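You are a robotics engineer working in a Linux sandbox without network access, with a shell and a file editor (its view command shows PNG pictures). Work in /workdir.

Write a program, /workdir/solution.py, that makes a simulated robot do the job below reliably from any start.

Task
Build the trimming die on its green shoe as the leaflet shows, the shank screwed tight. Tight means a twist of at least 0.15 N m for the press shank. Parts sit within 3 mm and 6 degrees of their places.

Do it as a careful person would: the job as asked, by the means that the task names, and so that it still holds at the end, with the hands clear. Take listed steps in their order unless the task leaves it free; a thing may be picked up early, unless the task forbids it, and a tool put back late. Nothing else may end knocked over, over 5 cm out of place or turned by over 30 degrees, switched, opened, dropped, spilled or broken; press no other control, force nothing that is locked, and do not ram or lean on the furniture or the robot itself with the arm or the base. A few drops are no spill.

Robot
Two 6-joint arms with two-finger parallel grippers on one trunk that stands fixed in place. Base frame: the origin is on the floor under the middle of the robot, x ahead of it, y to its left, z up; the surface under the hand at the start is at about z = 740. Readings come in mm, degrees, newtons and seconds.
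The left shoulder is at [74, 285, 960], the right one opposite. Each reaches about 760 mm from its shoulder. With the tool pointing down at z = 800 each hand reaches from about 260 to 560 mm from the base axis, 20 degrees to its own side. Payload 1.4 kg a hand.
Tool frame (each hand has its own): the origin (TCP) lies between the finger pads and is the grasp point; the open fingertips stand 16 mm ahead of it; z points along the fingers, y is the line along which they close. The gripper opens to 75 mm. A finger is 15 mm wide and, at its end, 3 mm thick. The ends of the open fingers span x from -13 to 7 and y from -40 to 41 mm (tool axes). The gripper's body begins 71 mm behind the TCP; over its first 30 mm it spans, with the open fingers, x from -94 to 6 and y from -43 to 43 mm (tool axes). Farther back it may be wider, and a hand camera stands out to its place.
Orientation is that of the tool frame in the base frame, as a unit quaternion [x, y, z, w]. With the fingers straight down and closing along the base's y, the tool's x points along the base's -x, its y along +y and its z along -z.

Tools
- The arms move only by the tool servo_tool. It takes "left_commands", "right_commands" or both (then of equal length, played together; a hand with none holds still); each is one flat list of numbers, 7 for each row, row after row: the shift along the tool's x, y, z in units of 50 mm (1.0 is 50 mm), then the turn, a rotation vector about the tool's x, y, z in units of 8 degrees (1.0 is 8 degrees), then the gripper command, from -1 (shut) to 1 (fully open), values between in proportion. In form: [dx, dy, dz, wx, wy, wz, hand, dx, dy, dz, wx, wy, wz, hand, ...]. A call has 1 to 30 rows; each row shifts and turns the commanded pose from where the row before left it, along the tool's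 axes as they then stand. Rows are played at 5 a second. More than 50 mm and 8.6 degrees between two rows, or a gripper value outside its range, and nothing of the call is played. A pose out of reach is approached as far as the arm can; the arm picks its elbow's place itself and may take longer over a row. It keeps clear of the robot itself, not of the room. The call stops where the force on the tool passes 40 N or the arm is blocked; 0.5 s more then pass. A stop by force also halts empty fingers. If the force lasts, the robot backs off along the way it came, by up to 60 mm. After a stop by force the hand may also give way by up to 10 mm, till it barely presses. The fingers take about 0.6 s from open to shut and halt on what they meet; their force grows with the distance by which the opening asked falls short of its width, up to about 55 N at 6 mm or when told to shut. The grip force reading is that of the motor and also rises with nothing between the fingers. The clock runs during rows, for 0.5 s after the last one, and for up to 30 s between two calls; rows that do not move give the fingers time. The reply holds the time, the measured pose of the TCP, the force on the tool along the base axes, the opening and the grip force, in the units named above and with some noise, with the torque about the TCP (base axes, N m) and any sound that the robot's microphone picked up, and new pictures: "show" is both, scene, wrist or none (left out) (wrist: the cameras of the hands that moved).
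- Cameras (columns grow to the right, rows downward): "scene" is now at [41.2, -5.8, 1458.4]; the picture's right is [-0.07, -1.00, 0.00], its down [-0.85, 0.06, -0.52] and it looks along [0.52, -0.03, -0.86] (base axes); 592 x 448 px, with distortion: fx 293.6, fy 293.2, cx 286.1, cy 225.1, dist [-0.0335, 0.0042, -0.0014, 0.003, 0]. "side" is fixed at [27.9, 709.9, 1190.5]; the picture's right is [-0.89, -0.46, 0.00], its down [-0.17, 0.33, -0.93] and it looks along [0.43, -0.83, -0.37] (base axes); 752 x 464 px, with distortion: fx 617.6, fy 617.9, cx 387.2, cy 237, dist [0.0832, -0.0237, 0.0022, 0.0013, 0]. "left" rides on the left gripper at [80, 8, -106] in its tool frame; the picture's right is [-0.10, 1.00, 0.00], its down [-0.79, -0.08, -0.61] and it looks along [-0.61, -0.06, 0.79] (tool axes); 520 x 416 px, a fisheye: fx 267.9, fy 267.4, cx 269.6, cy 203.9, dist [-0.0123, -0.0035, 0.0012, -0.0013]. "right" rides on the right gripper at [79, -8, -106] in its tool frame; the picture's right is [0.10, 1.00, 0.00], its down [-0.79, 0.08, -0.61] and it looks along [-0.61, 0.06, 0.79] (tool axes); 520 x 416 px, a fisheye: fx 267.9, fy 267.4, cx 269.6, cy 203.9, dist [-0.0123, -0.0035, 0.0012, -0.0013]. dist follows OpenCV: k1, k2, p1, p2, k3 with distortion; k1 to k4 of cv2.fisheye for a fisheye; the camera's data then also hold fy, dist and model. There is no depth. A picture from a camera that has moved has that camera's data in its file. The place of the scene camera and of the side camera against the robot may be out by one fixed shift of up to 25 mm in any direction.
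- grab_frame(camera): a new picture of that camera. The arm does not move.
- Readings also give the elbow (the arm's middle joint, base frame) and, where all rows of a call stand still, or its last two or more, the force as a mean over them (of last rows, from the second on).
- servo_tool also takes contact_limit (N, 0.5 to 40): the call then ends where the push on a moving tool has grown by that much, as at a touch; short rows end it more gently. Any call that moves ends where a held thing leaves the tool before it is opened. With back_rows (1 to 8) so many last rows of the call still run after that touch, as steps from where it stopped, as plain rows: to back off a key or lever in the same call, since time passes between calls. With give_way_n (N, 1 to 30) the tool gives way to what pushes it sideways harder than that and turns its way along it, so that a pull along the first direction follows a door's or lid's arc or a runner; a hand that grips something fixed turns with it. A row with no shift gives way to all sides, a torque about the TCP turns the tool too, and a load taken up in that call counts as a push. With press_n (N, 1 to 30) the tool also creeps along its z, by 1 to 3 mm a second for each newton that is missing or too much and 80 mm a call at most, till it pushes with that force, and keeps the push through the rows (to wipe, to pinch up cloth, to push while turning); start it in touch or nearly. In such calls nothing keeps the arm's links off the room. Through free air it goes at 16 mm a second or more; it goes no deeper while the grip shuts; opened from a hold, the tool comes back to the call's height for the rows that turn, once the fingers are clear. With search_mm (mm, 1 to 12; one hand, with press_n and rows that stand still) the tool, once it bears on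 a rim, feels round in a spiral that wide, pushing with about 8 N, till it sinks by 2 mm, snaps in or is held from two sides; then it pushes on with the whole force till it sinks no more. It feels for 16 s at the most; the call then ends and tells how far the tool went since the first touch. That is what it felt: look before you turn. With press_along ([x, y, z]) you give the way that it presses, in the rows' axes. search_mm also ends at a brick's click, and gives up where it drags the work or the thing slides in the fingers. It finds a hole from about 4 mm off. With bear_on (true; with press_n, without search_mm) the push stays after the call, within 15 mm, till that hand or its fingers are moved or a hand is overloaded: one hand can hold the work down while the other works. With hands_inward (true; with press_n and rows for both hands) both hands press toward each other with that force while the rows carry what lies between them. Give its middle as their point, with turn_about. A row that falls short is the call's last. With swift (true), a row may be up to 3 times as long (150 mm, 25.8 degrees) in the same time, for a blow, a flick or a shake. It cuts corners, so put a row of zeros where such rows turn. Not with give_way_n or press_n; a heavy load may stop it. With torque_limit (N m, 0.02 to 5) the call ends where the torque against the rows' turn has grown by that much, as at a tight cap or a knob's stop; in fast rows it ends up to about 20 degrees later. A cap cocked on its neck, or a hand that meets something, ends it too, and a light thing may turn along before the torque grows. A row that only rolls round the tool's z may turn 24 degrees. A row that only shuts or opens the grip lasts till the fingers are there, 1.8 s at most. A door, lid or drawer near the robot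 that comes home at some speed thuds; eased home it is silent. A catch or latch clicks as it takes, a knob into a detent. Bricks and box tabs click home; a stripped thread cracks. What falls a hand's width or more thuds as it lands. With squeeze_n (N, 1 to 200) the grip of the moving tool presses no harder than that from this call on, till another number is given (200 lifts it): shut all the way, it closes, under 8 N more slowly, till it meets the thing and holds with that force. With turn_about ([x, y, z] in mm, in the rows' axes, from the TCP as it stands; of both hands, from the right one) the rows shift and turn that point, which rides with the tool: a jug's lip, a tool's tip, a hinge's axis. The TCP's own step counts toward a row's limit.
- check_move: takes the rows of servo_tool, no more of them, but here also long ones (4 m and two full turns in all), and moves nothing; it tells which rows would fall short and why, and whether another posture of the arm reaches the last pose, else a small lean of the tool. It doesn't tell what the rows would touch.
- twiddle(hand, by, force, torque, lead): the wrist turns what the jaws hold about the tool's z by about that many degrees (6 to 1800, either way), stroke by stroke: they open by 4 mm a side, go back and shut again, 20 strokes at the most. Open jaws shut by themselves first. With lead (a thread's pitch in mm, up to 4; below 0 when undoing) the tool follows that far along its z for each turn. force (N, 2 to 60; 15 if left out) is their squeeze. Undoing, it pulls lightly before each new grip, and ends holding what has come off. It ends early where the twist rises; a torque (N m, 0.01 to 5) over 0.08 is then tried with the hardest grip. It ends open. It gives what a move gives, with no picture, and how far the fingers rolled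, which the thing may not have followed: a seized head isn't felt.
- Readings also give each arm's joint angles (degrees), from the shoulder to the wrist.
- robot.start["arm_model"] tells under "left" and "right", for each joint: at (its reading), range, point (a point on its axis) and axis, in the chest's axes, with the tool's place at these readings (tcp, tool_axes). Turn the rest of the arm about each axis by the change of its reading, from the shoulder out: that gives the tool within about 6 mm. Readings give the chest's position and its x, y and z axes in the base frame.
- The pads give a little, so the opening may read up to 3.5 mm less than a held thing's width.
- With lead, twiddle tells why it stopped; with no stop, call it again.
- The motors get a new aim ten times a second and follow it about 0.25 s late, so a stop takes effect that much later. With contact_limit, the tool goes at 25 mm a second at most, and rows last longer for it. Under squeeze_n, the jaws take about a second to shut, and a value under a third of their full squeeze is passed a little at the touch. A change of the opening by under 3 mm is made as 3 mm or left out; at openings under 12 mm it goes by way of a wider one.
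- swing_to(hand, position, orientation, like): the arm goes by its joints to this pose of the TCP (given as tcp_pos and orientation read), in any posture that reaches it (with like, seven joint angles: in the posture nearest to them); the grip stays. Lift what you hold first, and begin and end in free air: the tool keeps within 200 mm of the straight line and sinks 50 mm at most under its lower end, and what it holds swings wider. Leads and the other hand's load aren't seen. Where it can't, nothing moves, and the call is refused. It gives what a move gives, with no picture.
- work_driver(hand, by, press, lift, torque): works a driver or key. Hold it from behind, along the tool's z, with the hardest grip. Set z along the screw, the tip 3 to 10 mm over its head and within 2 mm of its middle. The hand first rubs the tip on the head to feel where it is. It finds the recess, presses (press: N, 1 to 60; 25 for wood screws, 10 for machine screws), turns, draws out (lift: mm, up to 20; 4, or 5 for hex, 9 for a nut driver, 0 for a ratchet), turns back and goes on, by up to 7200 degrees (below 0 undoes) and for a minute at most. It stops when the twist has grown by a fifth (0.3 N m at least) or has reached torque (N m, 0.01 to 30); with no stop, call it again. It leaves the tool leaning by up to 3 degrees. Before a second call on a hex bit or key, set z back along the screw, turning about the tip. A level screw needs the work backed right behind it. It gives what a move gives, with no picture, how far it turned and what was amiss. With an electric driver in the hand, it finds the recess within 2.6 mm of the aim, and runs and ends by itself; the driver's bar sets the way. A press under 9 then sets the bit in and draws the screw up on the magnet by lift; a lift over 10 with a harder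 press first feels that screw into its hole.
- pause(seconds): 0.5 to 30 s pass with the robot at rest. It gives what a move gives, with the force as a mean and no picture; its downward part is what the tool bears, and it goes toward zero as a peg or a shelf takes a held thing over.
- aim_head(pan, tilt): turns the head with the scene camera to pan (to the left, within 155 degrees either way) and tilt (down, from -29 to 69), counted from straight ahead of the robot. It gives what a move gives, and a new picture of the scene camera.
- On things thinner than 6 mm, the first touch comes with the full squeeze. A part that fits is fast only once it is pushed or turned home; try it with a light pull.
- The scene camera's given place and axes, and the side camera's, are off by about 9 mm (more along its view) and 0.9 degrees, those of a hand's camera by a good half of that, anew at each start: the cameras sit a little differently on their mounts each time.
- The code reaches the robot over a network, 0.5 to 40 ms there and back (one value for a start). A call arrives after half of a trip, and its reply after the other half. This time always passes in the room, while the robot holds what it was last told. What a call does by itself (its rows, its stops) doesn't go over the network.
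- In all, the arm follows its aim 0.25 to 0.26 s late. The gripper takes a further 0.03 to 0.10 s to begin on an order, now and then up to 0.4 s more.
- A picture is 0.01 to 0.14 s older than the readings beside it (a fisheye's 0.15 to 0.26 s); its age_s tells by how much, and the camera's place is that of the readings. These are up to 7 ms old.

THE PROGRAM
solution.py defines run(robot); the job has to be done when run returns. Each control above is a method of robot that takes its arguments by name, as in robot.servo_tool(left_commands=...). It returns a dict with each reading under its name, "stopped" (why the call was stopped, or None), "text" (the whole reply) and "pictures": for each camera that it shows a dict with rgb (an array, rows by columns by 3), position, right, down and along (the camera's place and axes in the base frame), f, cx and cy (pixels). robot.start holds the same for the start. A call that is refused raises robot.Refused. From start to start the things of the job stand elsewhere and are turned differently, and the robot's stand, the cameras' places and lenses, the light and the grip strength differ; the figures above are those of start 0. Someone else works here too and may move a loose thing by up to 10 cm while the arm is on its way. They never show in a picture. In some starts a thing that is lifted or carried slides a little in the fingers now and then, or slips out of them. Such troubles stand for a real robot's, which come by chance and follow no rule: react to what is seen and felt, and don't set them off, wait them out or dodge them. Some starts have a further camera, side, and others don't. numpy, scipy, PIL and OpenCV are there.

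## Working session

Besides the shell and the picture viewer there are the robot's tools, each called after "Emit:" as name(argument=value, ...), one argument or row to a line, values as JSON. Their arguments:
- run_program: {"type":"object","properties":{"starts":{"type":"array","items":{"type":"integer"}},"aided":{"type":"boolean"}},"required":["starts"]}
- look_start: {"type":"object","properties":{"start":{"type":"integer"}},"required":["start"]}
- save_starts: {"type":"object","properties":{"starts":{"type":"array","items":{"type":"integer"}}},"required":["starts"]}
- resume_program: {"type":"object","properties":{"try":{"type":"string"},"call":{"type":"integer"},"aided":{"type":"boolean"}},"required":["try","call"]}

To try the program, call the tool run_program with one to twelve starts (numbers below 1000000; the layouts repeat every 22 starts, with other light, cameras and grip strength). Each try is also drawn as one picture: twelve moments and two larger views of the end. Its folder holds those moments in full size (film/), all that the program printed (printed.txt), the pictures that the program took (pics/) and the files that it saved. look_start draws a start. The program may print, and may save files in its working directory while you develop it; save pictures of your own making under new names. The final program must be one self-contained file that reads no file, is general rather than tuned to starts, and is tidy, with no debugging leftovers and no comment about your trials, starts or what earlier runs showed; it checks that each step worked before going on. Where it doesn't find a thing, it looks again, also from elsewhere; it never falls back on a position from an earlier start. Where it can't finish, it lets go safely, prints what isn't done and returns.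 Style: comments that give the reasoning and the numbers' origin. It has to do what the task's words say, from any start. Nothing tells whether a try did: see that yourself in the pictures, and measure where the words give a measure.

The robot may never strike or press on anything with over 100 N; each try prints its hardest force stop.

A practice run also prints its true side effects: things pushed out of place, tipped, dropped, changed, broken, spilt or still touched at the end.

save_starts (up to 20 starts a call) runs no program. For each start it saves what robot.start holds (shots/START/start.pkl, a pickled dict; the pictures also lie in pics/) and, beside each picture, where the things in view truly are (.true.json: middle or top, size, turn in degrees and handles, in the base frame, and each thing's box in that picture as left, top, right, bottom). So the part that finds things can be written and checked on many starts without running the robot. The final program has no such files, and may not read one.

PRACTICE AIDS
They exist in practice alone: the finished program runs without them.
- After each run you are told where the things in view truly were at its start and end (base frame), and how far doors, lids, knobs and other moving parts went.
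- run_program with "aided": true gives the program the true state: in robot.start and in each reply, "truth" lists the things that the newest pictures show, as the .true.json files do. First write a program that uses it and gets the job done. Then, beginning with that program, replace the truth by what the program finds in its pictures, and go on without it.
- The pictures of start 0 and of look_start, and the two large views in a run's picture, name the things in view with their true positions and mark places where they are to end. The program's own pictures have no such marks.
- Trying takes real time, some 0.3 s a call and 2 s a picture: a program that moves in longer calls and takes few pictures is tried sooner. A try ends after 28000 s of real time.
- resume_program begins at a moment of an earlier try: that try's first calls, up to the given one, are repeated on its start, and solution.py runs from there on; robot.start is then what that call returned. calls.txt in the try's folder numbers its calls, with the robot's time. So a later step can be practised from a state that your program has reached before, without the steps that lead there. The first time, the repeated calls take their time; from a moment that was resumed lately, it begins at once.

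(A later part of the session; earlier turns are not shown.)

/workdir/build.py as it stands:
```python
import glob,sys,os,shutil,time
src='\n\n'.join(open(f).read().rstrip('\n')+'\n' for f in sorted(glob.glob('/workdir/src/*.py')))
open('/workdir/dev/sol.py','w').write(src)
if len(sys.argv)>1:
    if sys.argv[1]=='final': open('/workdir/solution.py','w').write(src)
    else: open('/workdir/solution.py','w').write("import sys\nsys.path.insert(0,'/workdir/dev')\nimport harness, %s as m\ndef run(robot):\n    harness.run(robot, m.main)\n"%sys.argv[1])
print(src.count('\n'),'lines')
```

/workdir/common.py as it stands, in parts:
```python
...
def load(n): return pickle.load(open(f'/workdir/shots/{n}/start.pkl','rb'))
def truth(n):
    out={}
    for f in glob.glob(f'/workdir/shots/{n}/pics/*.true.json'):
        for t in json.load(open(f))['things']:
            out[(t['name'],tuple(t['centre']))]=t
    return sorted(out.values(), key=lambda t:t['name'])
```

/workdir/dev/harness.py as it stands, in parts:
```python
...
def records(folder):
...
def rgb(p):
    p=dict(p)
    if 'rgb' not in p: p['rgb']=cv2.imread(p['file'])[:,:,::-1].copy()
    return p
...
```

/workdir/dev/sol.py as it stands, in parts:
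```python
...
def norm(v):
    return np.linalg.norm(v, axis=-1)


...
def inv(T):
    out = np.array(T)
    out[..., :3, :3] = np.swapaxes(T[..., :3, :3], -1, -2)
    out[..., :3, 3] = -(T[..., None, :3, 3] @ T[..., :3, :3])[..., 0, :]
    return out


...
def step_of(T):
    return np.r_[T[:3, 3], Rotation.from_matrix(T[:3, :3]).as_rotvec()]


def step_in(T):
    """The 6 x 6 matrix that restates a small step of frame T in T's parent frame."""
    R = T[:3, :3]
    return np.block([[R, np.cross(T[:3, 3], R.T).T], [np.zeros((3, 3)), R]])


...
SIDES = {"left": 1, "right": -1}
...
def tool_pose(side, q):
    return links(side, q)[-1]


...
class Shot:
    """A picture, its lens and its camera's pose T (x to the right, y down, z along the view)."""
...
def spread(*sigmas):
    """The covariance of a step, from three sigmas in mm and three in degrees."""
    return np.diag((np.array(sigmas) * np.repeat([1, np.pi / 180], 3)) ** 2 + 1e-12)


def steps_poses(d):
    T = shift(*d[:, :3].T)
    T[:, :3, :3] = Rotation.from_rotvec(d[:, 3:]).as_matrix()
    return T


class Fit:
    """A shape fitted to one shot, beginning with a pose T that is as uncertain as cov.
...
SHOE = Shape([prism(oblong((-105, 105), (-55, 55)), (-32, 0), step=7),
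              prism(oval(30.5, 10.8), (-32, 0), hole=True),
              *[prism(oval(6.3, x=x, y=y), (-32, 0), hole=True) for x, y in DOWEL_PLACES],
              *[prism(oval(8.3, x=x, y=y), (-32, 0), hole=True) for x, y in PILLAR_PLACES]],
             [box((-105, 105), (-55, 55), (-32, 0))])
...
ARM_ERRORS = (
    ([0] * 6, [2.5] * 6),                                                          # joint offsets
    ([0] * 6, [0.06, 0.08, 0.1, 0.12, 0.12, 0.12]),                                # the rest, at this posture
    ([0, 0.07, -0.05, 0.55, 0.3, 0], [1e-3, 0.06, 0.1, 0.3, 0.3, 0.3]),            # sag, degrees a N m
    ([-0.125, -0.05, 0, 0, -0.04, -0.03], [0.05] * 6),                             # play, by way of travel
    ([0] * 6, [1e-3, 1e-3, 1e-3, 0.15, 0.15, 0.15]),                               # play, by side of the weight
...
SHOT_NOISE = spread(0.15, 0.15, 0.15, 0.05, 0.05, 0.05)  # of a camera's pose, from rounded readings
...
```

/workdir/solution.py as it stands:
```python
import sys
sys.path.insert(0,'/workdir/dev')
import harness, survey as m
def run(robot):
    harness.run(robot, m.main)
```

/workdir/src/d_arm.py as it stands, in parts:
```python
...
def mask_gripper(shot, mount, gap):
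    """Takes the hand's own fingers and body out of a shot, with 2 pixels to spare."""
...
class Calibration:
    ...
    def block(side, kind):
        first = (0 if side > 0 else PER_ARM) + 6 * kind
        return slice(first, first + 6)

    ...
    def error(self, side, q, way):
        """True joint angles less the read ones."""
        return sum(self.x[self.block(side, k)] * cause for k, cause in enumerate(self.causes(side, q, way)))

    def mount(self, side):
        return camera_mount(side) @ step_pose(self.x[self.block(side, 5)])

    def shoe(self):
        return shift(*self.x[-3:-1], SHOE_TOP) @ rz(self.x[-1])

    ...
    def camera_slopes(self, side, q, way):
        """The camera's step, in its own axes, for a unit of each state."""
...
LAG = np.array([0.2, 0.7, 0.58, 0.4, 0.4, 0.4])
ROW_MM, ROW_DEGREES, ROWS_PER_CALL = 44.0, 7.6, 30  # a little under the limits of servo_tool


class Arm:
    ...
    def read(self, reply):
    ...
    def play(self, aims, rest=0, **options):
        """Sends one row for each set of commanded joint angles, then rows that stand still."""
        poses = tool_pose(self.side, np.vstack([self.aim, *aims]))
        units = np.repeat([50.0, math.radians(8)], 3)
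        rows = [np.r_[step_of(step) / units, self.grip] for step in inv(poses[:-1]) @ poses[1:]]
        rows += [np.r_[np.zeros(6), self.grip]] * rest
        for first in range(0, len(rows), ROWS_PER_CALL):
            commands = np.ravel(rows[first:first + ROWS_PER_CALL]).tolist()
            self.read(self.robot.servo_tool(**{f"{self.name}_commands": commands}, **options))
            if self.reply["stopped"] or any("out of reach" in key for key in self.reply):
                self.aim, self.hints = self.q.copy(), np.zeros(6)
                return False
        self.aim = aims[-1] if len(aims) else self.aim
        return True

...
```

Emit:
run_program(
  starts=[0,1,2,3,4,5,6,7,8,9,10],
)

```text
start 0: the program ran to its end; ended at 69 s after 36 calls; force stops 0; side effects: none; picture: runs/009_start0/film.png
truly, at the start (base frame, mm): die shoe middle [521.0, -49.0, 768.0], turned 103.0 degrees; dowel pin middle [428.0, -220.0, 774.0], turned 47.0 degrees; dowel pin middle [395.0, -249.0, 774.0], turned 66.0 degrees; dowel pin middle [412.0, -405.0, 774.0], turned -108.0 degrees; dowel pin middle [664.0, -276.0, 762.0], turned -28.0 degrees; die block middle [328.0, 163.0, 755.0], turned 101.0 degrees; guide pillar middle [596.0, -235.0, 819.0], turned -90.0 degrees; stop collar middle [356.0, -216.0, 764.0], turned 90.0 degrees; die spring middle [472.0, -395.0, 766.0], turned 113.0 degrees; guide bush middle [356.0, -335.0, 761.0], turned 171.0 degrees; die block middle [400.0, 170.0, 761.0], turned -90.0 degrees; guide pillar middle [596.0, -335.0, 819.0], turned -90.0 degrees; stop collar middle [339.0, -273.0, 752.0], turned 60.0 degrees; die spring middle [656.0, -353.0, 754.0], turned -126.0 degrees; guide bush middle [340.0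, -143.0, 749.0], turned -45.0 degrees; stripper plate middle [485.0, 240.0, 764.0], turned -90.0 degrees
truly, at the end (base frame, mm): die shoe middle [521.0, -49.0, 768.0], turned 103.0 degrees; dowel pin middle [428.0, -220.0, 774.0], turned 47.0 degrees; dowel pin middle [395.0, -249.0, 774.0], turned 66.0 degrees; dowel pin middle [412.0, -405.0, 774.0], turned -108.0 degrees; dowel pin middle [664.0, -276.0, 762.0], turned -28.0 degrees; die block middle [328.0, 163.0, 755.0], turned 101.0 degrees; guide pillar middle [596.0, -235.0, 819.0], turned -90.0 degrees; stop collar middle [356.0, -216.0, 764.0], turned 90.0 degrees; die spring middle [472.0, -395.0, 766.0], turned 113.0 degrees; guide bush middle [356.0, -335.0, 761.0], turned 171.0 degrees; die block middle [400.0, 170.0, 761.0], turned -90.0 degrees; guide pillar middle [596.0, -335.0, 819.0], turned -90.0 degrees; stop collar middle [339.0, -273.0, 752.0], turned 60.0 degrees; die spring middle [656.0, -353.0, 754.0], turned -126.0 degrees; guide bush middle [340.0, -143.0, 749.0], turned -45.0 degrees; stripper plate middle [485.0, 240.0, 764.0], turned -90.0 degrees
= self.play(aims, rest, **options)
  File "/workdir/dev/sol.py", line 724, in play
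    self.read(self.robot.servo_tool(**{f"{self.name}_commands": commands}, **options))
              ~~~~~~~~~~~~~~~~~~~~~^^^^^^^^^^^^^^^^^^^^^^^^^^^^^^^^^^^^^^^^^^^^^^^^^^
  File "/workdir/dev/harness.py", line 19, in call
    r=getattr(s.robot,name)(**k); s.n+=1
           ~~~~~~~~~~~~^^
Refused: row 4 steps farther than a row can; nothing moved

calls 35 clock 68.6 cpu 1

start 1: the program ran to its end; ended at 70 s after 36 calls; force stops 0; side effects: none; picture: runs/009_start1/film.png
truly, at the start (base frame, mm): die shoe middle [529.0, -39.0, 768.0], turned 91.0 degrees; dowel pin middle [358.0, -352.0, 774.0], turned 149.0 degrees; dowel pin middle [589.0, -200.0, 774.0], turned -72.0 degrees; dowel pin middle [575.0, -443.0, 774.0], turned 74.0 degrees; dowel pin middle [350.0, -439.0, 774.0], turned 168.0 degrees; die block middle [328.0, 238.0, 761.0], turned 77.0 degrees; guide pillar middle [576.0, -288.0, 819.0], turned -88.0 degrees; stop collar middle [344.0, -396.0, 764.0], turned 174.0 degrees; die spring middle [311.0, -74.0, 754.0], turned 71.0 degrees; guide bush middle [340.0, -131.0, 761.0], turned 88.0 degrees; die block middle [321.0, 93.0, 761.0], turned 152.0 degrees; guide pillar middle [580.0, -388.0, 819.0], turned -88.0 degrees; stop collar middle [408.0, -227.0, 764.0], turned -58.0 degrees; die spring middle [440.0, -273.0, 766.0], turned 7.0 degrees; guide bush middle [322.0, -478.0, 749.0], turned -11.0 degrees; stripper plate middle [448.0, 183.0, 764.0], turned -88.0 degrees
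truly, at the end (base frame, mm): die shoe middle [529.0, -39.0, 768.0], turned 91.0 degrees; dowel pin middle [358.0, -352.0, 774.0], turned 149.0 degrees; dowel pin middle [589.0, -200.0, 774.0], turned -72.0 degrees; dowel pin middle [575.0, -443.0, 774.0], turned 74.0 degrees; dowel pin middle [350.0, -439.0, 774.0], turned 168.0 degrees; die block middle [328.0, 238.0, 761.0], turned 77.0 degrees; guide pillar middle [576.0, -288.0, 819.0], turned -88.0 degrees; stop collar middle [344.0, -396.0, 764.0], turned 174.0 degrees; die spring middle [311.0, -74.0, 754.0], turned 71.0 degrees; guide bush middle [340.0, -131.0, 761.0], turned 88.0 degrees; die block middle [321.0, 93.0, 761.0], turned 152.0 degrees; guide pillar middle [580.0, -388.0, 819.0], turned -88.0 degrees; stop collar middle [408.0, -227.0, 764.0], turned -58.0 degrees; die spring middle [440.0, -273.0, 766.0], turned 7.0 degrees; guide bush middle [322.0, -478.0, 749.0], turned -11.0 degrees; stripper plate middle [448.0, 183.0, 764.0], turned -88.0 degrees
= self.play(aims, rest, **options)
  File "/workdir/dev/sol.py", line 724, in play
    self.read(self.robot.servo_tool(**{f"{self.name}_commands": commands}, **options))
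              ~~~~~~~~~~~~~~~~~~~~~^^^^^^^^^^^^^^^^^^^^^^^^^^^^^^^^^^^^^^^^^^^^^^^^^^
  File "/workdir/dev/harness.py", line 19, in call
    r=getattr(s.robot,name)(**k); s.n+=1
           ~~~~~~~~~~~~^^
Refused: row 4 steps farther than a row can; nothing moved

calls 35 clock 69.4 cpu 1

start 2: the program ran to its end; ended at 249 s after 157 calls; force stops 0; side effects: none; picture: runs/009_start2/film.png
truly, at the start (base frame, mm): die shoe middle [576.0, 51.0, 768.0], turned -90.0 degrees; dowel pin middle [720.0, -214.0, 762.0], turned 162.0 degrees; dowel pin middle [477.0, -239.0, 774.0], turned -179.0 degrees; dowel pin middle [503.0, -328.0, 774.0], turned -106.0 degrees; dowel pin middle [445.0, -342.0, 774.0], turned -66.0 degrees; die block middle [461.0, 477.0, 757.0], turned 118.0 degrees; guide pillar middle [644.0, -164.0, 819.0], turned -90.0 degrees; stop collar middle [483.0, 159.0, 764.0], turned -6.0 degrees; die spring middle [365.0, -6.0, 753.0], turned 93.0 degrees; guide bush middle [362.0, -90.0, 749.0], turned 5.0 degrees; die block middle [429.0, 288.0, 761.0], turned 168.0 degrees; guide pillar middle [645.0, -264.0, 819.0], turned -90.0 degrees; stop collar middle [383.0, -182.0, 753.0], turned -87.0 degrees; die spring middle [439.0, -70.0, 766.0], turned -127.0 degrees; guide bush middle [407.0, -295.0, 761.0], turned -150.0 degrees; stripper plate middle [530.0, 310.0, 764.0], turned -90.0 degrees
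truly, at the end (base frame, mm): die shoe middle [576.0, 51.0, 768.0], turned -90.0 degrees; dowel pin middle [720.0, -214.0, 762.0], turned 162.0 degrees; dowel pin middle [477.0, -239.0, 774.0], turned -179.0 degrees; dowel pin middle [503.0, -328.0, 774.0], turned -106.0 degrees; dowel pin middle [445.0, -342.0, 774.0], turned -66.0 degrees; die block middle [461.0, 477.0, 757.0], turned 118.0 degrees; guide pillar middle [644.0, -164.0, 819.0], turned -90.0 degrees; stop collar middle [483.0, 159.0, 764.0], turned -6.0 degrees; die spring middle [365.0, -6.0, 753.0], turned 93.0 degrees; guide bush middle [362.0, -90.0, 749.0], turned 5.0 degrees; die block middle [429.0, 288.0, 761.0], turned 168.0 degrees; guide pillar middle [645.0, -264.0, 819.0], turned -90.0 degrees; stop collar middle [383.0, -182.0, 753.0], turned -87.0 degrees; die spring middle [439.0, -70.0, 766.0], turned -127.0 degrees; guide bush middle [407.0, -295.0, 761.0], turned -150.0 degrees; stripper plate middle [530.0, 310.0, 764.0], turned -90.0 degrees
shoe [580.87  41.9   89.36]
calls 157 clock 249.2 cpu 3

start 3: the program ran to its end; ended at 122 s after 66 calls; force stops 0; side effects: none; picture: runs/009_start3/film.png
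truly, at the start (base frame, mm): die shoe middle [530.0, 130.0, 768.0], turned -90.0 degrees; dowel pin middle [612.0, 71.0, 774.0], turned -167.0 degrees; dowel pin middle [649.0, -216.0, 746.0], turned 91.0 degrees; dowel pin middle [338.0, -96.0, 762.0], turned 58.0 degrees; dowel pin middle [453.0, -10.0, 774.0], turned 164.0 degrees; die block middle [350.0, 532.0, 760.0], turned -84.0 degrees; guide pillar middle [596.0, -85.0, 819.0], turned -90.0 degrees; stop collar middle [325.0, -145.0, 752.0], turned -79.0 degrees; die spring middle [431.0, 64.0, 766.0], turned 140.0 degrees; guide bush middle [386.0, -320.0, 749.0], turned -58.0 degrees; die block middle [401.0, 219.0, 761.0], turned 93.0 degrees; guide pillar middle [596.0, -185.0, 819.0], turned -90.0 degrees; stop collar middle [337.0, 86.0, 752.0], turned 49.0 degrees; die spring middle [407.0, -74.0, 766.0], turned 49.0 degrees; guide bush middle [650.0, -121.0, 749.0], turned -159.0 degrees; stripper plate middle [485.0, 390.0, 764.0], turned -90.0 degrees
truly, at the end (base frame, mm): die shoe middle [530.0, 130.0, 768.0], turned -90.0 degrees; dowel pin middle [612.0, 71.0, 774.0], turned -167.0 degrees; dowel pin middle [649.0, -216.0, 746.0], turned 91.0 degrees; dowel pin middle [338.0, -96.0, 762.0], turned 58.0 degrees; dowel pin middle [453.0, -10.0, 774.0], turned 164.0 degrees; die block middle [350.0, 532.0, 760.0], turned -84.0 degrees; guide pillar middle [596.0, -85.0, 819.0], turned -90.0 degrees; stop collar middle [325.0, -145.0, 752.0], turned -79.0 degrees; die spring middle [431.0, 64.0, 766.0], turned 140.0 degrees; guide bush middle [386.0, -320.0, 749.0], turned -58.0 degrees; die block middle [401.0, 219.0, 761.0], turned 93.0 degrees; guide pillar middle [596.0, -185.0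, 819.0], turned -90.0 degrees; stop collar middle [337.0, 86.0, 752.0], turned 49.0 degrees; die spring middle [407.0, -74.0, 766.0], turned 49.0 degrees; guide bush middle [650.0, -121.0, 749.0], turned -159.0 degrees; stripper plate middle [485.0, 390.0, 764.0], turned -90.0 degrees
= self.play(aims, rest, **options)
  File "/workdir/dev/sol.py", line 724, in play
    self.read(self.robot.servo_tool(**{f"{self.name}_commands": commands}, **options))
              ~~~~~~~~~~~~~~~~~~~~~^^^^^^^^^^^^^^^^^^^^^^^^^^^^^^^^^^^^^^^^^^^^^^^^^^
  File "/workdir/dev/harness.py", line 19, in call
    r=getattr(s.robot,name)(**k); s.n+=1
           ~~~~~~~~~~~~^^
Refused: row 3 steps farther than a row can; nothing moved

calls 65 clock 121.5 cpu 2

start 4: the program ran to its end; ended at 177 s after 87 calls; force stops 0; side effects: none; picture: runs/009_start4/film.png
truly, at the start (base frame, mm): die shoe middle [427.0, 19.0, 768.0], turned -74.0 degrees; dowel pin middle [588.0, -312.0, 762.0], turned -65.0 degrees; dowel pin middle [297.0, -30.0, 774.0], turned 83.0 degrees; dowel pin middle [347.0, -211.0, 774.0], turned 35.0 degrees; dowel pin middle [310.0, -401.0, 762.0], turned 15.0 degrees; die block middle [246.0, 369.0, 761.0], turned -135.0 degrees; guide pillar middle [480.0, -161.0, 819.0], turned -90.0 degrees; stop collar middle [208.0, -79.0, 752.0], turned -178.0 degrees; die spring middle [385.0, -380.0, 753.0], turned -177.0 degrees; guide bush middle [305.0, 107.0, 761.0], turned -63.0 degrees; die block middle [345.0, 460.0, 759.0], turned -180.0 degrees; guide pillar middle [480.0, -261.0, 819.0], turned -90.0 degrees; stop collar middle [557.0, -256.0, 752.0], turned 140.0 degrees; die spring middle [325.0, -176.0, 766.0], turned 178.0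 degrees; guide bush middle [227.0, -336.0, 750.0], turned -105.0 degrees; stripper plate middle [369.0, 314.0, 764.0], turned -90.0 degrees
truly, at the end (base frame, mm): die shoe middle [427.0, 19.0, 768.0], turned -74.0 degrees; dowel pin middle [588.0, -312.0, 762.0], turned -65.0 degrees; dowel pin middle [297.0, -30.0, 774.0], turned 83.0 degrees; dowel pin middle [347.0, -211.0, 774.0], turned 35.0 degrees; dowel pin middle [310.0, -401.0, 762.0], turned 15.0 degrees; die block middle [246.0, 369.0, 761.0], turned -135.0 degrees; guide pillar middle [480.0, -161.0, 819.0], turned -90.0 degrees; stop collar middle [208.0, -79.0, 752.0], turned -178.0 degrees; die spring middle [385.0, -380.0, 753.0], turned -177.0 degrees; guide bush middle [305.0, 107.0, 761.0], turned -63.0 degrees; die block middle [345.0, 460.0, 759.0], turned -180.0 degrees; guide pillar middle [480.0, -261.0, 819.0], turned -90.0 degrees; stop collar middle [557.0, -256.0, 752.0], turned 140.0 degrees; die spring middle [325.0, -176.0, 766.0], turned 178.0 degrees; guide bush middle [227.0, -336.0, 750.0], turned -105.0 degrees; stripper plate middle [369.0, 314.0, 764.0], turned -90.0 degrees
shoe [419.29  16.18 105.83]
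calls 87 clock 177.1 cpu 2

start 5: the program ran to its end; ended at 75 s after 37 calls; force stops 0; side effects: none; picture: runs/009_start5/film.png
truly, at the start (base frame, mm): die shoe middle [530.0, 130.0, 768.0], turned -90.0 degrees; dowel pin middle [329.0, 23.0, 762.0], turned 12.0 degrees; dowel pin middle [689.0, -156.0, 762.0], turned -100.0 degrees; dowel pin middle [529.0, -255.0, 774.0], turned -77.0 degrees; dowel pin middle [497.0, -119.0, 774.0], turned 90.0 degrees; die block middle [366.0, 360.0, 761.0], turned 41.0 degrees; guide pillar middle [596.0, -85.0, 819.0], turned -90.0 degrees; stop collar middle [329.0, -258.0, 753.0], turned -90.0 degrees; die spring middle [511.0, -310.0, 754.0], turned 80.0 degrees; guide bush middle [432.0, -264.0, 761.0], turned -15.0 degrees; die block middle [403.0, 224.0, 761.0], turned 140.0 degrees; guide pillar middle [596.0, -185.0, 819.0], turned -90.0 degrees; stop collar middle [447.0, -202.0, 764.0], turned -76.0 degrees; die spring middle [651.0, -194.0, 754.0], turned 121.0 degrees; guide bush middle [343.0, -87.0, 750.0], turned 73.0 degrees; stripper plate middle [485.0, 390.0, 764.0], turned -90.0 degrees
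truly, at the end (base frame, mm): die shoe middle [530.0, 130.0, 768.0], turned -90.0 degrees; dowel pin middle [329.0, 23.0, 762.0], turned 12.0 degrees; dowel pin middle [689.0, -156.0, 762.0], turned -100.0 degrees; dowel pin middle [529.0, -255.0, 774.0], turned -77.0 degrees; dowel pin middle [497.0, -119.0, 774.0], turned 90.0 degrees; die block middle [366.0, 360.0, 761.0], turned 41.0 degrees; guide pillar middle [596.0, -85.0, 819.0], turned -90.0 degrees; stop collar middle [329.0, -258.0, 753.0], turned -90.0 degrees; die spring middle [511.0, -310.0, 754.0], turned 80.0 degrees; guide bush middle [432.0, -264.0, 761.0], turned -15.0 degrees; die block middle [403.0, 224.0, 761.0], turned 140.0 degrees; guide pillar middle [596.0, -185.0, 819.0], turned -90.0 degrees; stop collar middle [447.0, -202.0, 764.0], turned -76.0 degrees; die spring middle [651.0, -194.0, 754.0], turned 121.0 degrees; guide bush middle [343.0, -87.0, 750.0], turned 73.0 degrees; stripper plate middle [485.0, 390.0, 764.0], turned -90.0 degrees
= self.play(aims, rest, **options)
  File "/workdir/dev/sol.py", line 724, in play
    self.read(self.robot.servo_tool(**{f"{self.name}_commands": commands}, **options))
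              ~~~~~~~~~~~~~~~~~~~~~^^^^^^^^^^^^^^^^^^^^^^^^^^^^^^^^^^^^^^^^^^^^^^^^^^
  File "/workdir/dev/harness.py", line 19, in call
    r=getattr(s.robot,name)(**k); s.n+=1
           ~~~~~~~~~~~~^^
Refused: row 3 steps farther than a row can; nothing moved

calls 36 clock 75.3 cpu 1

start 6: the program ran to its end; ended at 185 s after 89 calls; force stops 0; side effects: none; picture: runs/009_start6/film.png
truly, at the start (base frame, mm): die shoe middle [480.0, -20.0, 768.0], turned -90.0 degrees; dowel pin middle [360.0, 12.0, 774.0], turned -16.0 degrees; dowel pin middle [289.0, -282.0, 762.0], turned 147.0 degrees; dowel pin middle [403.0, -36.0, 774.0], turned -145.0 degrees; dowel pin middle [254.0, -254.0, 762.0], turned -127.0 degrees; die block middle [299.0, 304.0, 760.0], turned -121.0 degrees; guide pillar middle [546.0, -235.0, 819.0], turned -90.0 degrees; stop collar middle [288.0, -121.0, 752.0], turned -80.0 degrees; die spring middle [515.0, -456.0, 753.0], turned -173.0 degrees; guide bush middle [283.0, -408.0, 755.0], turned 83.0 degrees; die block middle [310.0, 173.0, 761.0], turned -142.0 degrees; guide pillar middle [546.0, -335.0, 819.0], turned -90.0 degrees; stop collar middle [280.0, -77.0, 752.0], turned -15.0 degrees; die spring middle [444.0, -356.0, 766.0], turned -99.0 degrees; guide bush middle [276.0, 22.0, 749.0], turned -32.0 degrees; stripper plate middle [435.0, 240.0, 764.0], turned -90.0 degrees
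truly, at the end (base frame, mm): die shoe middle [480.0, -20.0, 768.0], turned -90.0 degrees; dowel pin middle [360.0, 12.0, 774.0], turned -16.0 degrees; dowel pin middle [289.0, -282.0, 762.0], turned 147.0 degrees; dowel pin middle [403.0, -36.0, 774.0], turned -145.0 degrees; dowel pin middle [254.0, -254.0, 762.0], turned -127.0 degrees; die block middle [299.0, 304.0, 760.0], turned -121.0 degrees; guide pillar middle [546.0, -235.0, 819.0], turned -90.0 degrees; stop collar middle [288.0, -121.0, 752.0], turned -80.0 degrees; die spring middle [515.0, -456.0, 753.0], turned -173.0 degrees; guide bush middle [283.0, -408.0, 755.0], turned 83.0 degrees; die block middle [310.0, 173.0, 761.0], turned -142.0 degrees; guide pillar middle [546.0, -335.0, 819.0], turned -90.0 degrees; stop collar middle [280.0, -77.0, 752.0], turned -15.0 degrees; die spring middle [444.0, -356.0, 766.0], turned -99.0 degrees; guide bush middle [276.0, 22.0, 749.0], turned -32.0 degrees; stripper plate middle [435.0, 240.0, 764.0], turned -90.0 degrees
shoe [475.68 -21.63  89.53]
calls 89 clock 185.1 cpu 2

start 7: the program ran to its end; ended at 162 s after 86 calls; force stops 0; side effects: none; picture: runs/009_start7/film.png
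truly, at the start (base frame, mm): die shoe middle [480.0, 80.0, 768.0], turned -90.0 degrees; dowel pin middle [272.0, 68.0, 762.0], turned 38.0 degrees; dowel pin middle [262.0, -160.0, 762.0], turned 178.0 degrees; dowel pin middle [339.0, -288.0, 774.0], turned -146.0 degrees; dowel pin middle [385.0, -236.0, 774.0], turned 23.0 degrees; die block middle [332.0, 426.0, 761.0], turned 76.0 degrees; guide pillar middle [546.0, -135.0, 819.0], turned -90.0 degrees; stop collar middle [479.0, -310.0, 764.0], turned -1.0 degrees; die spring middle [373.0, -121.0, 766.0], turned -23.0 degrees; guide bush middle [321.0, -338.0, 753.0], turned -4.0 degrees; die block middle [295.0, 268.0, 758.0], turned -108.0 degrees; guide pillar middle [546.0, -235.0, 819.0], turned -90.0 degrees; stop collar middle [310.0, -226.0, 764.0], turned 78.0 degrees; die spring middle [430.0, -377.0, 754.0], turned -2.0 degrees; guide bush middle [289.0, -56.0, 749.0], turned -54.0 degrees; stripper plate middle [435.0, 340.0, 764.0], turned -90.0 degrees
truly, at the end (base frame, mm): die shoe middle [480.0, 80.0, 768.0], turned -90.0 degrees; dowel pin middle [272.0, 68.0, 762.0], turned 38.0 degrees; dowel pin middle [262.0, -160.0, 762.0], turned 178.0 degrees; dowel pin middle [339.0, -288.0, 774.0], turned -146.0 degrees; dowel pin middle [385.0, -236.0, 774.0], turned 23.0 degrees; die block middle [332.0, 426.0, 761.0], turned 76.0 degrees; guide pillar middle [546.0, -135.0, 819.0], turned -90.0 degrees; stop collar middle [479.0, -310.0, 764.0], turned -1.0 degrees; die spring middle [373.0, -121.0, 766.0], turned -23.0 degrees; guide bush middle [321.0, -338.0, 753.0], turned -4.0 degrees; die block middle [295.0, 268.0, 758.0], turned -108.0 degrees; guide pillar middle [546.0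, -235.0, 819.0], turned -90.0 degrees; stop collar middle [310.0, -226.0, 764.0], turned 78.0 degrees; die spring middle [430.0, -377.0, 754.0], turned -2.0 degrees; guide bush middle [289.0, -56.0, 749.0], turned -54.0 degrees; stripper plate middle [435.0, 340.0, 764.0], turned -90.0 degrees
shoe [475.12  93.03  91.92]
calls 86 clock 162.0 cpu 2

start 8: the program ran to its end; ended at 167 s after 84 calls; force stops 0; side effects: none; picture: runs/009_start8/film.png
truly, at the start (base frame, mm): die shoe middle [480.0, 130.0, 768.0], turned -90.0 degrees; dowel pin middle [455.0, -226.0, 774.0], turned -44.0 degrees; dowel pin middle [617.0, -198.0, 762.0], turned -55.0 degrees; dowel pin middle [278.0, -125.0, 762.0], turned 72.0 degrees; dowel pin middle [565.0, -33.0, 774.0], turned -157.0 degrees; die block middle [313.0, 491.0, 761.0], turned 173.0 degrees; guide pillar middle [546.0, -85.0, 819.0], turned -90.0 degrees; stop collar middle [272.0, -167.0, 752.0], turned -163.0 degrees; die spring middle [353.0, -145.0, 766.0], turned 50.0 degrees; guide bush middle [308.0, 9.0, 761.0], turned 104.0 degrees; die block middle [296.0, 216.0, 759.0], turned -130.0 degrees; guide pillar middle [546.0, -185.0, 819.0], turned -90.0 degrees; stop collar middle [360.0, -70.0, 764.0], turned -146.0 degrees; die spring middle [383.0, -260.0, 766.0], turned -123.0 degrees; guide bush middle [474.0, -280.0, 753.0], turned -163.0 degrees; stripper plate middle [435.0, 390.0, 764.0], turned -90.0 degrees
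truly, at the end (base frame, mm): die shoe middle [480.0, 130.0, 768.0], turned -90.0 degrees; dowel pin middle [455.0, -226.0, 774.0], turned -44.0 degrees; dowel pin middle [617.0, -198.0, 762.0], turned -55.0 degrees; dowel pin middle [278.0, -125.0, 762.0], turned 72.0 degrees; dowel pin middle [565.0, -33.0, 774.0], turned -157.0 degrees; die block middle [313.0, 491.0, 761.0], turned 173.0 degrees; guide pillar middle [546.0, -85.0, 819.0], turned -90.0 degrees; stop collar middle [272.0, -167.0, 752.0], turned -163.0 degrees; die spring middle [353.0, -145.0, 766.0], turned 50.0 degrees; guide bush middle [308.0, 9.0, 761.0], turned 104.0 degrees; die block middle [296.0, 216.0, 759.0], turned -130.0 degrees; guide pillar middle [546.0, -185.0, 819.0], turned -90.0 degrees; stop collar middle [360.0, -70.0, 764.0], turned -146.0 degrees; die spring middle [383.0, -260.0, 766.0], turned -123.0 degrees; guide bush middle [474.0, -280.0, 753.0], turned -163.0 degrees; stripper plate middle [435.0, 390.0, 764.0], turned -90.0 degrees
shoe [479.91 137.33  90.49]
calls 84 clock 167.3 cpu 2

start 9: the program ran to its end; ended at 147 s after 83 calls; force stops 0; side effects: none; picture: runs/009_start9/film.png
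truly, at the start (base frame, mm): die shoe middle [514.0, -66.0, 768.0], turned 89.0 degrees; dowel pin middle [405.0, -47.0, 774.0], turned -174.0 degrees; dowel pin middle [348.0, -171.0, 774.0], turned 163.0 degrees; dowel pin middle [317.0, -155.0, 774.0], turned -151.0 degrees; dowel pin middle [278.0, -238.0, 762.0], turned -37.0 degrees; die block middle [282.0, 290.0, 756.0], turned 106.0 degrees; guide pillar middle [546.0, -235.0, 819.0], turned -90.0 degrees; stop collar middle [335.0, -412.0, 764.0], turned 107.0 degrees; die spring middle [502.0, -434.0, 754.0], turned 114.0 degrees; guide bush middle [281.0, 28.0, 749.0], turned 143.0 degrees; die block middle [309.0, 122.0, 761.0], turned 27.0 degrees; guide pillar middle [546.0, -335.0, 819.0], turned -90.0 degrees; stop collar middle [329.0, -248.0, 764.0], turned -128.0 degrees; die spring middle [596.0, -400.0, 754.0], turned -157.0 degrees; guide bush middle [343.0, -102.0, 761.0], turned -174.0 degrees; stripper plate middle [435.0, 240.0, 764.0], turned -90.0 degrees
truly, at the end (base frame, mm): die shoe middle [514.0, -66.0, 768.0], turned 89.0 degrees; dowel pin middle [405.0, -47.0, 774.0], turned -174.0 degrees; dowel pin middle [348.0, -171.0, 774.0], turned 163.0 degrees; dowel pin middle [317.0, -155.0, 774.0], turned -151.0 degrees; dowel pin middle [278.0, -238.0, 762.0], turned -37.0 degrees; die block middle [282.0, 290.0, 756.0], turned 106.0 degrees; guide pillar middle [546.0, -235.0, 819.0], turned -90.0 degrees; stop collar middle [335.0, -412.0, 764.0], turned 107.0 degrees; die spring middle [502.0, -434.0, 754.0], turned 114.0 degrees; guide bush middle [281.0, 28.0, 749.0], turned 143.0 degrees; die block middle [309.0, 122.0, 761.0], turned 27.0 degrees; guide pillar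 middle [546.0, -335.0, 819.0], turned -90.0 degrees; stop collar middle [329.0, -248.0, 764.0], turned -128.0 degrees; die spring middle [596.0, -400.0, 754.0], turned -157.0 degrees; guide bush middle [343.0, -102.0, 761.0], turned -174.0 degrees; stripper plate middle [435.0, 240.0, 764.0], turned -90.0 degrees
shoe [509.23 -68.44  88.72]
calls 83 clock 147.0 cpu 2

start 10: the program ran to its end; ended at 53 s after 26 calls; force stops 0; side effects: none; picture: runs/009_start10/film.png
truly, at the start (base frame, mm): die shoe middle [480.0, 80.0, 768.0], turned -90.0 degrees; dowel pin middle [592.0, -160.0, 762.0], turned -161.0 degrees; dowel pin middle [508.0, -71.0, 774.0], turned -16.0 degrees; dowel pin middle [620.0, -192.0, 762.0], turned 76.0 degrees; dowel pin middle [330.0, -54.0, 774.0], turned -26.0 degrees; die block middle [308.0, 370.0, 761.0], turned 167.0 degrees; guide pillar middle [546.0, -135.0, 819.0], turned -90.0 degrees; stop collar middle [417.0, -66.0, 764.0], turned -27.0 degrees; die spring middle [426.0, -245.0, 766.0], turned 11.0 degrees; guide bush middle [362.0, -318.0, 761.0], turned -55.0 degrees; die block middle [379.0, 149.0, 761.0], turned -100.0 degrees; guide pillar middle [546.0, -235.0, 819.0], turned -90.0 degrees; stop collar middle [348.0, -249.0, 764.0], turned -179.0 degrees; die spring middle [459.0, -319.0, 766.0], turned 89.0 degrees; guide bush middle [279.0, 158.0, 749.0], turned 139.0 degrees; stripper plate middle [435.0, 340.0, 764.0], turned -90.0 degrees
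truly, at the end (base frame, mm): die shoe middle [480.0, 80.0, 768.0], turned -90.0 degrees; dowel pin middle [592.0, -160.0, 762.0], turned -161.0 degrees; dowel pin middle [508.0, -71.0, 774.0], turned -16.0 degrees; dowel pin middle [620.0, -192.0, 762.0], turned 76.0 degrees; dowel pin middle [330.0, -54.0, 774.0], turned -26.0 degrees; die block middle [308.0, 370.0, 761.0], turned 167.0 degrees; guide pillar middle [546.0, -135.0, 819.0], turned -90.0 degrees; stop collar middle [417.0, -66.0, 764.0], turned -27.0 degrees; die spring middle [426.0, -245.0, 766.0], turned 11.0 degrees; guide bush middle [362.0, -318.0, 761.0], turned -55.0 degrees; die block middle [379.0, 149.0, 761.0], turned -100.0 degrees; guide pillar middle [546.0, -235.0, 819.0], turned -90.0 degrees; stop collar middle [348.0, -249.0, 764.0], turned -179.0 degrees; die spring middle [459.0, -319.0, 766.0], turned 89.0 degrees; guide bush middle [279.0, 158.0, 749.0], turned 139.0 degrees; stripper plate middle [435.0, 340.0, 764.0], turned -90.0 degrees
= self.play(aims, rest, **options)
  File "/workdir/dev/sol.py", line 724, in play
    self.read(self.robot.servo_tool(**{f"{self.name}_commands": commands}, **options))
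              ~~~~~~~~~~~~~~~~~~~~~^^^^^^^^^^^^^^^^^^^^^^^^^^^^^^^^^^^^^^^^^^^^^^^^^^
  File "/workdir/dev/harness.py", line 19, in call
    r=getattr(s.robot,name)(**k); s.n+=1
           ~~~~~~~~~~~~^^
Refused: row 3 steps farther than a row can; nothing moved

calls 25 clock 52.7 cpu 1
```

```bash
cd /workdir; python3 - <<'E'
s=open('src/d_arm.py').read()
old=s[s.index("        poses = tool_pose(self.side, np.vstack([self.aim, *aims]))"):s.index("        rows += [np.r_[np.zeros(6)")]
new='''        poses = tool_pose(self.side, np.vstack([self.aim, *aims]))
        rows = []
        for whole in inv(poses[:-1]) @ poses[1:]:
            step = step_of(whole)
            count = math.ceil(max(norm(step[:3]) / 49.5, math.degrees(norm(step[3:])) / 8.5, 0.1))
            parts = steps_poses(np.linspace(0, step, count + 1))
            rows += [np.r_[step_of(part) / ROW_UNITS, self.grip] for part in inv(parts[:-1]) @ parts[1:]]
'''
s=s.replace(old,new).replace("# a little under the limits of servo_tool\n","# a little under the limits of servo_tool\nROW_UNITS = np.repeat([50.0, math.radians(8)], 3)\n")
open('src/d_arm.py','w').write(s)
import numpy as np,cv2
F=np.load('runs/009_start2/fric.npy'); np.set_printoptions(precision=2,suppress=True,linewidth=200)
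for f in F[::1]: print(f[0],(f[1:7]-f[7:])*[1,1,-1,1,1,1]) if not (abs(f[0])==.15 and np.where((F==f).all(1))[0][0]%2) else 0
E
```

```text
0.15 [ 0.12  0.81 -0.43 -0.29  0.13 -0.33]
0.15 [ 0.43  0.76 -0.03 -0.02  0.46  0.08]
0.15 [0.6  1.05 0.29 0.27 0.66 0.27]
0.15 [0.52 0.84 0.58 0.31 0.64 0.47]
0.15 [0.61 1.13 0.88 0.62 0.96 0.67]
0.15 [0.6  1.06 1.19 0.76 0.74 0.55]
0.15 [0.68 0.73 0.66 0.43 0.66 0.86]
0.15 [0.7  1.07 0.97 0.68 0.97 0.97]
0.15 [0.59 0.79 0.59 0.32 0.85 0.67]
0.15 [0.52 0.78 0.66 0.17 0.67 0.45]
-0.15 [0.42 0.68 0.45 0.1  0.66 0.46]
-0.15 [0.25 0.43 0.33 0.44 0.44 0.19]
-0.15 [ 0.14  0.13  0.04  0.14  0.16 -0.05]
-0.15 [-0.1  -0.17 -0.26 -0.16 -0.13 -0.33]
-0.15 [ 0.18 -0.44 -0.34 -0.01 -0.04  0.06]
-0.15 [ 0.01 -0.64 -0.4  -0.13 -0.36  0.15]
-0.15 [ 0.03 -0.86 -0.55 -0.28 -0.17 -0.14]
-0.15 [-0.12 -1.04 -0.74 -0.6  -0.48 -0.33]
-0.15 [-0.18 -0.71 -0.34 -0.33 -0.46 -0.25]
-0.15 [-0.12 -0.49 -0.24 -0.17 -0.52 -0.42]
0.6 [ 0.14 -0.12  0.11  0.16 -0.2   0.12]
0.6 [0.54 0.49 0.6  0.07 0.51 0.59]
0.6 [0.49 1.07 1.   0.48 0.61 0.31]
0.6 [0.34 0.8  0.82 0.46 0.61 0.21]
0.6 [0.56 0.81 0.6  0.26 0.89 0.71]
0.6 [0.71 1.01 1.   0.56 0.68 0.53]
0.6 [0.56 1.09 1.1  0.58 0.87 0.63]
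0.6 [0.31 0.95 0.97 0.64 0.49 0.51]
-0.6 [-0.03  0.39  0.41  0.07  0.    0.05]
-0.6 [-0.35 -0.18 -0.23 -0.22 -0.39 -0.47]
-0.6 [-0.33 -0.57 -0.15 -0.09 -0.53 -0.37]
-0.6 [-0.16 -0.6  -0.31 -0.23 -0.37 -0.3 ]
-0.6 [-0.21 -0.73 -0.47 -0.35 -0.51 -0.18]
-0.6 [-0.24 -0.58 -0.28 -0.27 -0.49 -0.31]
-0.6 [-0.16 -0.72 -0.39 -0.34 -0.58 -0.48]
-0.6 [-0.19 -0.68 -0.39 -0.45 -0.55 -0.26]
2.0 [0.4  0.98 0.82 0.27 0.5  0.51]
2.0 [0.59 1.07 1.01 0.48 0.87 0.43]
2.0 [0.59 0.79 0.83 0.54 0.9  0.6 ]
-2.0 [-0.21 -0.88 -0.63 -0.32 -0.53 -0.35]
-2.0 [ 0.08 -0.61 -0.29 -0.25 -0.2  -0.18]
-2.0 [-0.2  -0.95 -0.53 -0.17 -0.71 -0.37]
100.0 [-0.04 -0.32 -0.02  0.08 -0.02  0.07]
101.0 [ 0.13 -0.07  0.19  0.21  0.07  0.14]
100.0 [ 0.14 -0.14  0.32  0.35  0.17 -0.02]
101.0 [0.05 0.5  0.66 0.13 0.05 0.05]
100.0 [0.06 0.08 0.15 0.14 0.17 0.08]
101.0 [0.12 0.02 0.21 0.15 0.12 0.07]
100.0 [ 0.24  0.24  0.19 -0.02  0.24  0.22]
101.0 [ 0.13  0.22  0.33  0.1   0.18 -0.07]
```

```bash
cd /workdir; python3 build.py; cat > tmp/c1.py <<'E'
import sys; sys.path[:0]=['/workdir','/workdir/dev']
from harness import *; from sol import *; from common import *
out={}
for d in sorted(glob.glob('runs/0*/states.pkl')):
    d=os.path.dirname(d); n=int(d.split('start')[1]); L=records(d); states,x,P=pickle.load(open(d+'/states.pkl','rb'))
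    cal=Calibration(); cal.x=x; R=[]
    for k,h,tag,q,way,gap in states:
        s=SIDES[h]; T=tool_pose(s,q+cal.error(s,q,way))@cal.mount(s); sh=Shot(rgb(L[k][2]['pictures'][h]),T); mask_gripper(sh,cal.mount(s),gap+1)
        M=step_in(inv(cal.shoe())@T); f=Fit(sh,SHOE,cal.shoe(),M@spread(3,3,3,.7,.7,.7)@M.T)
        if f.score>.5 and f.count>60:
            st=step_of(inv(cal.shoe())@f.T); R.append(dict(k=k,side=s,q=q,way=way,rel=inv(T)@f.T,rows=f.rows,values=f.values-f.rows@st,score=f.score))
    t=[t for t in truth(n) if t['name']=='die shoe'][0]; out[n]=(R,x,np.r_[t['centre'][:2],t['yaw']%180],d); print(n,len(R),end='; ')
pickle.dump(out,open('tmp/recs.pkl','wb'))
E
python3 tmp/c1.py; cat > tmp/c2.py <<'E'
import sys; sys.path[:0]=['/workdir','/workdir/dev']
from harness import *; from sol import *
out=pickle.load(open('tmp/recs.pkl','rb'))
def solve(R,x0,tr=None):
    cal=Calibration(); m=cal.x.copy(); m[-3:]=x0[-3:] if tr is None else tr; sig=np.sqrt(np.diag(cal.P)); sig[-3:]=(15,15,2.5) if tr is None else (.3,.3,.3)
    rest=np.diag(ARM_ERRORS[1][1])**2
    for s in(1,-1): sig[cal.block(s,1)]=1e-4
    cal.x=x0.copy()
    for it in range(5):
        H=np.diag(sig**-2.); b=(m-cal.x)/sig**2; chi=[]
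        for r in R:
            s=r['side']; C=tool_pose(s,r['q']+cal.error(s,r['q'],r['way']))@cal.mount(s); M=step_in(inv(cal.shoe())@C)
            G=-M@cal.camera_slopes(s,r['q'],r['way']); G[:2,-3:-1],G[5,-1]=cal.shoe()[:2,:2].T,np.pi/180
            Gr=G[:,cal.block(s,1)]; N=M@SHOT_NOISE@M.T+Gr@rest@Gr.T
            d=step_of(inv(r['rel'])@inv(C)@cal.shoe()); A=r['rows']; W=np.linalg.inv(np.eye(6)+A@N@A.T); y=r['values']-A@d; r['d']=d
            H+=(A@G).T@W@(A@G); b+=(A@G).T@W@y; chi.append(y@W@y)
        cal.x+=np.linalg.solve(H,b)
    return cal,np.sqrt(np.diag(np.linalg.inv(H))),np.array(chi),(((cal.x-m)/sig)**2).sum()
if __name__=='__main__':
  for n,(R,x,tr,d) in out.items():
    cal,sd,chi,pc=solve(R,x); c2,sd2,chi2,pc2=solve(R,x,tr)
    print(n,'ekf',x[-3:]-tr,'batch',cal.x[-3:]-tr,'sd',sd[-3:],'chi %.1f %.0f | truth %.1f %.0f'%(chi.mean(),chi.sum()+pc,chi2.mean(),chi2.sum()+pc2),'res',np.std([r['d'][:3] for r in R],0))
    for s in(1,-1): print('    off',c2.x[c2.block(s,0)],'sag',c2.x[c2.block(s,2)][1:],'play',c2.x[c2.block(s,3)],'flop',c2.x[c2.block(s,4)][3:],'m',c2.x[c2.block(s,5)][:3],sd2[c2.block(s,5)][:3])
E
python3 tmp/c2.py
```

```text
891 lines
13 25; 2 26; 4 24; 6 26; 7 27; 8 24; 9 28; 13 ekf [-3.36 13.97  1.91] batch [-2.84 14.99  2.05] sd [0.65 1.11 0.13] chi 2.8 85 | truth 8.5 279 res [1.44 1.45 0.96]
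    off [-1.2   2.16 -2.67  4.16 -0.51  1.88] sag [-0.09 -0.01  0.67  0.06  0.  ] play [-0.19  0.04 -0.    0.01 -0.14 -0.01] flop [-0.05 -0.08  0.  ] m [-2.95 -2.35  9.42] [0.95 0.57 0.69]
    off [ 0.04 -2.36  1.83 -2.07 -1.31  0.21] sag [ 0.14 -0.06  0.48  0.34  0.  ] play [-0.17 -0.04 -0.04 -0.01  0.01 -0.05] flop [-0.06  0.38  0.  ] m [-0.44  3.99  0.82] [0.98 0.6  0.9 ]
2 ekf [ 4.87 -9.1  -0.64] batch [ 5.04 -7.99 -0.57] sd [0.85 1.51 0.16] chi 4.1 124 | truth 5.5 168 res [0.7  0.9  1.11]
    off [ 0.72 -2.62  2.64 -2.68  1.33  2.74] sag [ 0.15 -0.09  0.08  0.34  0.  ] play [-0.13 -0.01 -0.03  0.01 -0.03 -0.01] flop [-0.03  0.    0.  ] m [3.31 1.4  1.03] [0.98 0.64 0.82]
    off [-0.15 -0.67  0.09  1.09  0.28  3.15] sag [ 0.07 -0.09  0.61  0.47 -0.  ] play [-0.15 -0.08 -0.   -0.01 -0.06 -0.01] flop [-0.08  0.03 -0.  ] m [-2.67  3.3  -6.92] [0.99 0.59 0.72]
4 ekf [-7.71 -2.82 -0.17] batch [-7.85 -3.09 -0.14] sd [0.67 1.01 0.13] chi 4.6 128 | truth 8.5 253 res [1.44 1.07 1.41]
    off [-0.08  0.3  -1.08  1.35  1.03  0.88] sag [0.04 0.01 0.57 0.13 0.  ] play [-0.17 -0.03  0.03 -0.03 -0.05 -0.05] flop [-0.03  0.02  0.  ] m [-1.75 -0.65  9.95] [0.95 0.62 0.78]
    off [-1.07  2.27 -2.54  3.78 -0.87 -2.31] sag [-0.04 -0.05  0.96  0.24  0.  ] play [-0.1  -0.06 -0.05  0.02 -0.1  -0.09] flop [-0.04 -0.26  0.  ] m [-1.91  1.35 -7.99] [1.01 0.59 0.79]
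6 ekf [-4.32 -1.63 -0.47] batch [-3.83 -1.39 -0.43] sd [0.65 1.04 0.13] chi 4.4 129 | truth 5.2 159 res [1.09 0.85 1.27]
    off [ 0.05 -0.47 -0.58  0.89  0.05 -3.35] sag [ 0.07 -0.02  0.57  0.39  0.  ] play [-0.15 -0.03  0.02  0.02 -0.07 -0.02] flop [-0.04  0.06  0.  ] m [ 3.48  1.99 -9.06] [1.02 0.59 0.81]
    off [-0.77  1.62 -1.74  2.61 -0.38  1.15] sag [-0.03 -0.02  0.55  0.21 -0.  ] play [-0.17 -0.03 -0.01  0.   -0.03 -0.07] flop [-0.16 -0.13 -0.  ] m [ 0.53 -0.13 -2.03] [0.99 0.54 0.66]
7 ekf [-4.88 13.03  1.92] batch [-5.1  14.07  2.04] sd [0.67 1.08 0.13] chi 3.3 106 | truth 9.2 293 res [1.64 0.98 1.29]
    off [-1.05  1.93 -3.26  4.2  -0.88  0.22] sag [-0.06  0.07  0.79  0.04 -0.  ] play [-0.2  -0.05  0.02 -0.06 -0.03 -0.02] flop [-0.03 -0.02 -0.  ] m [-0.68  0.98  0.88] [0.97 0.55 0.69]
    off [ 1.32 -1.6   1.55 -2.42  2.52  1.55] sag [ 0.1  -0.04  0.28  0.17 -0.  ] play [-0.1  -0.04 -0.02  0.01 -0.04 -0.03] flop [ 0.04  0.04 -0.  ] m [-4.04 -0.85  0.75] [0.99 0.61 0.86]
8 ekf [-0.09  7.33  0.49] batch [-0.24  6.71  0.47] sd [0.91 1.28 0.15] chi 4.3 120 | truth 5.4 150 res [0.79 0.85 0.95]
    off [ 1.14 -0.11 -0.57  0.53  2.32 -4.53] sag [ 0.03 -0.02  0.53  0.13 -0.  ] play [-0.2  -0.05 -0.02 -0.   -0.04 -0.01] flop [-0.   -0.08 -0.  ] m [ 4.84 -0.97 -2.79] [1.02 0.77 0.71]
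    off [-0.4  -0.99  0.26 -0.18 -1.33 -0.54] sag [ 0.09  0.    0.49  0.54 -0.  ] play [-0.18 -0.07  0.    0.01 -0.04 -0.02] flop [-0.1   0.17 -0.  ] m [2.8  2.91 3.42] [0.98 0.63 0.74]
9 ekf [-4.77 -2.44 -0.28] batch [-4.49 -2.28 -0.27] sd [0.66 1.14 0.13] chi 2.8 97 | truth 3.8 137 res [1.03 0.72 0.95]
    off [-1.53 -0.17 -0.6   1.54 -3.73 -2.51] sag [ 0.06 -0.01  0.47  0.35 -0.  ] play [-0.15 -0.03  0.01 -0.01 -0.06 -0.05] flop [-0.07  0.04 -0.  ] m [2.24 5.24 6.16] [0.93 0.6  0.76]
    off [-0.27  0.78 -0.52  0.78 -0.49 -3.13] sag [-0.02 -0.04  0.51  0.36 -0.  ] play [-0.2  -0.04 -0.05 -0.01  0.02 -0.  ] flop [-0.15 -0.17 -0.  ] m [-1.17 -1.62 -6.41] [1.02 0.56 0.88]
```

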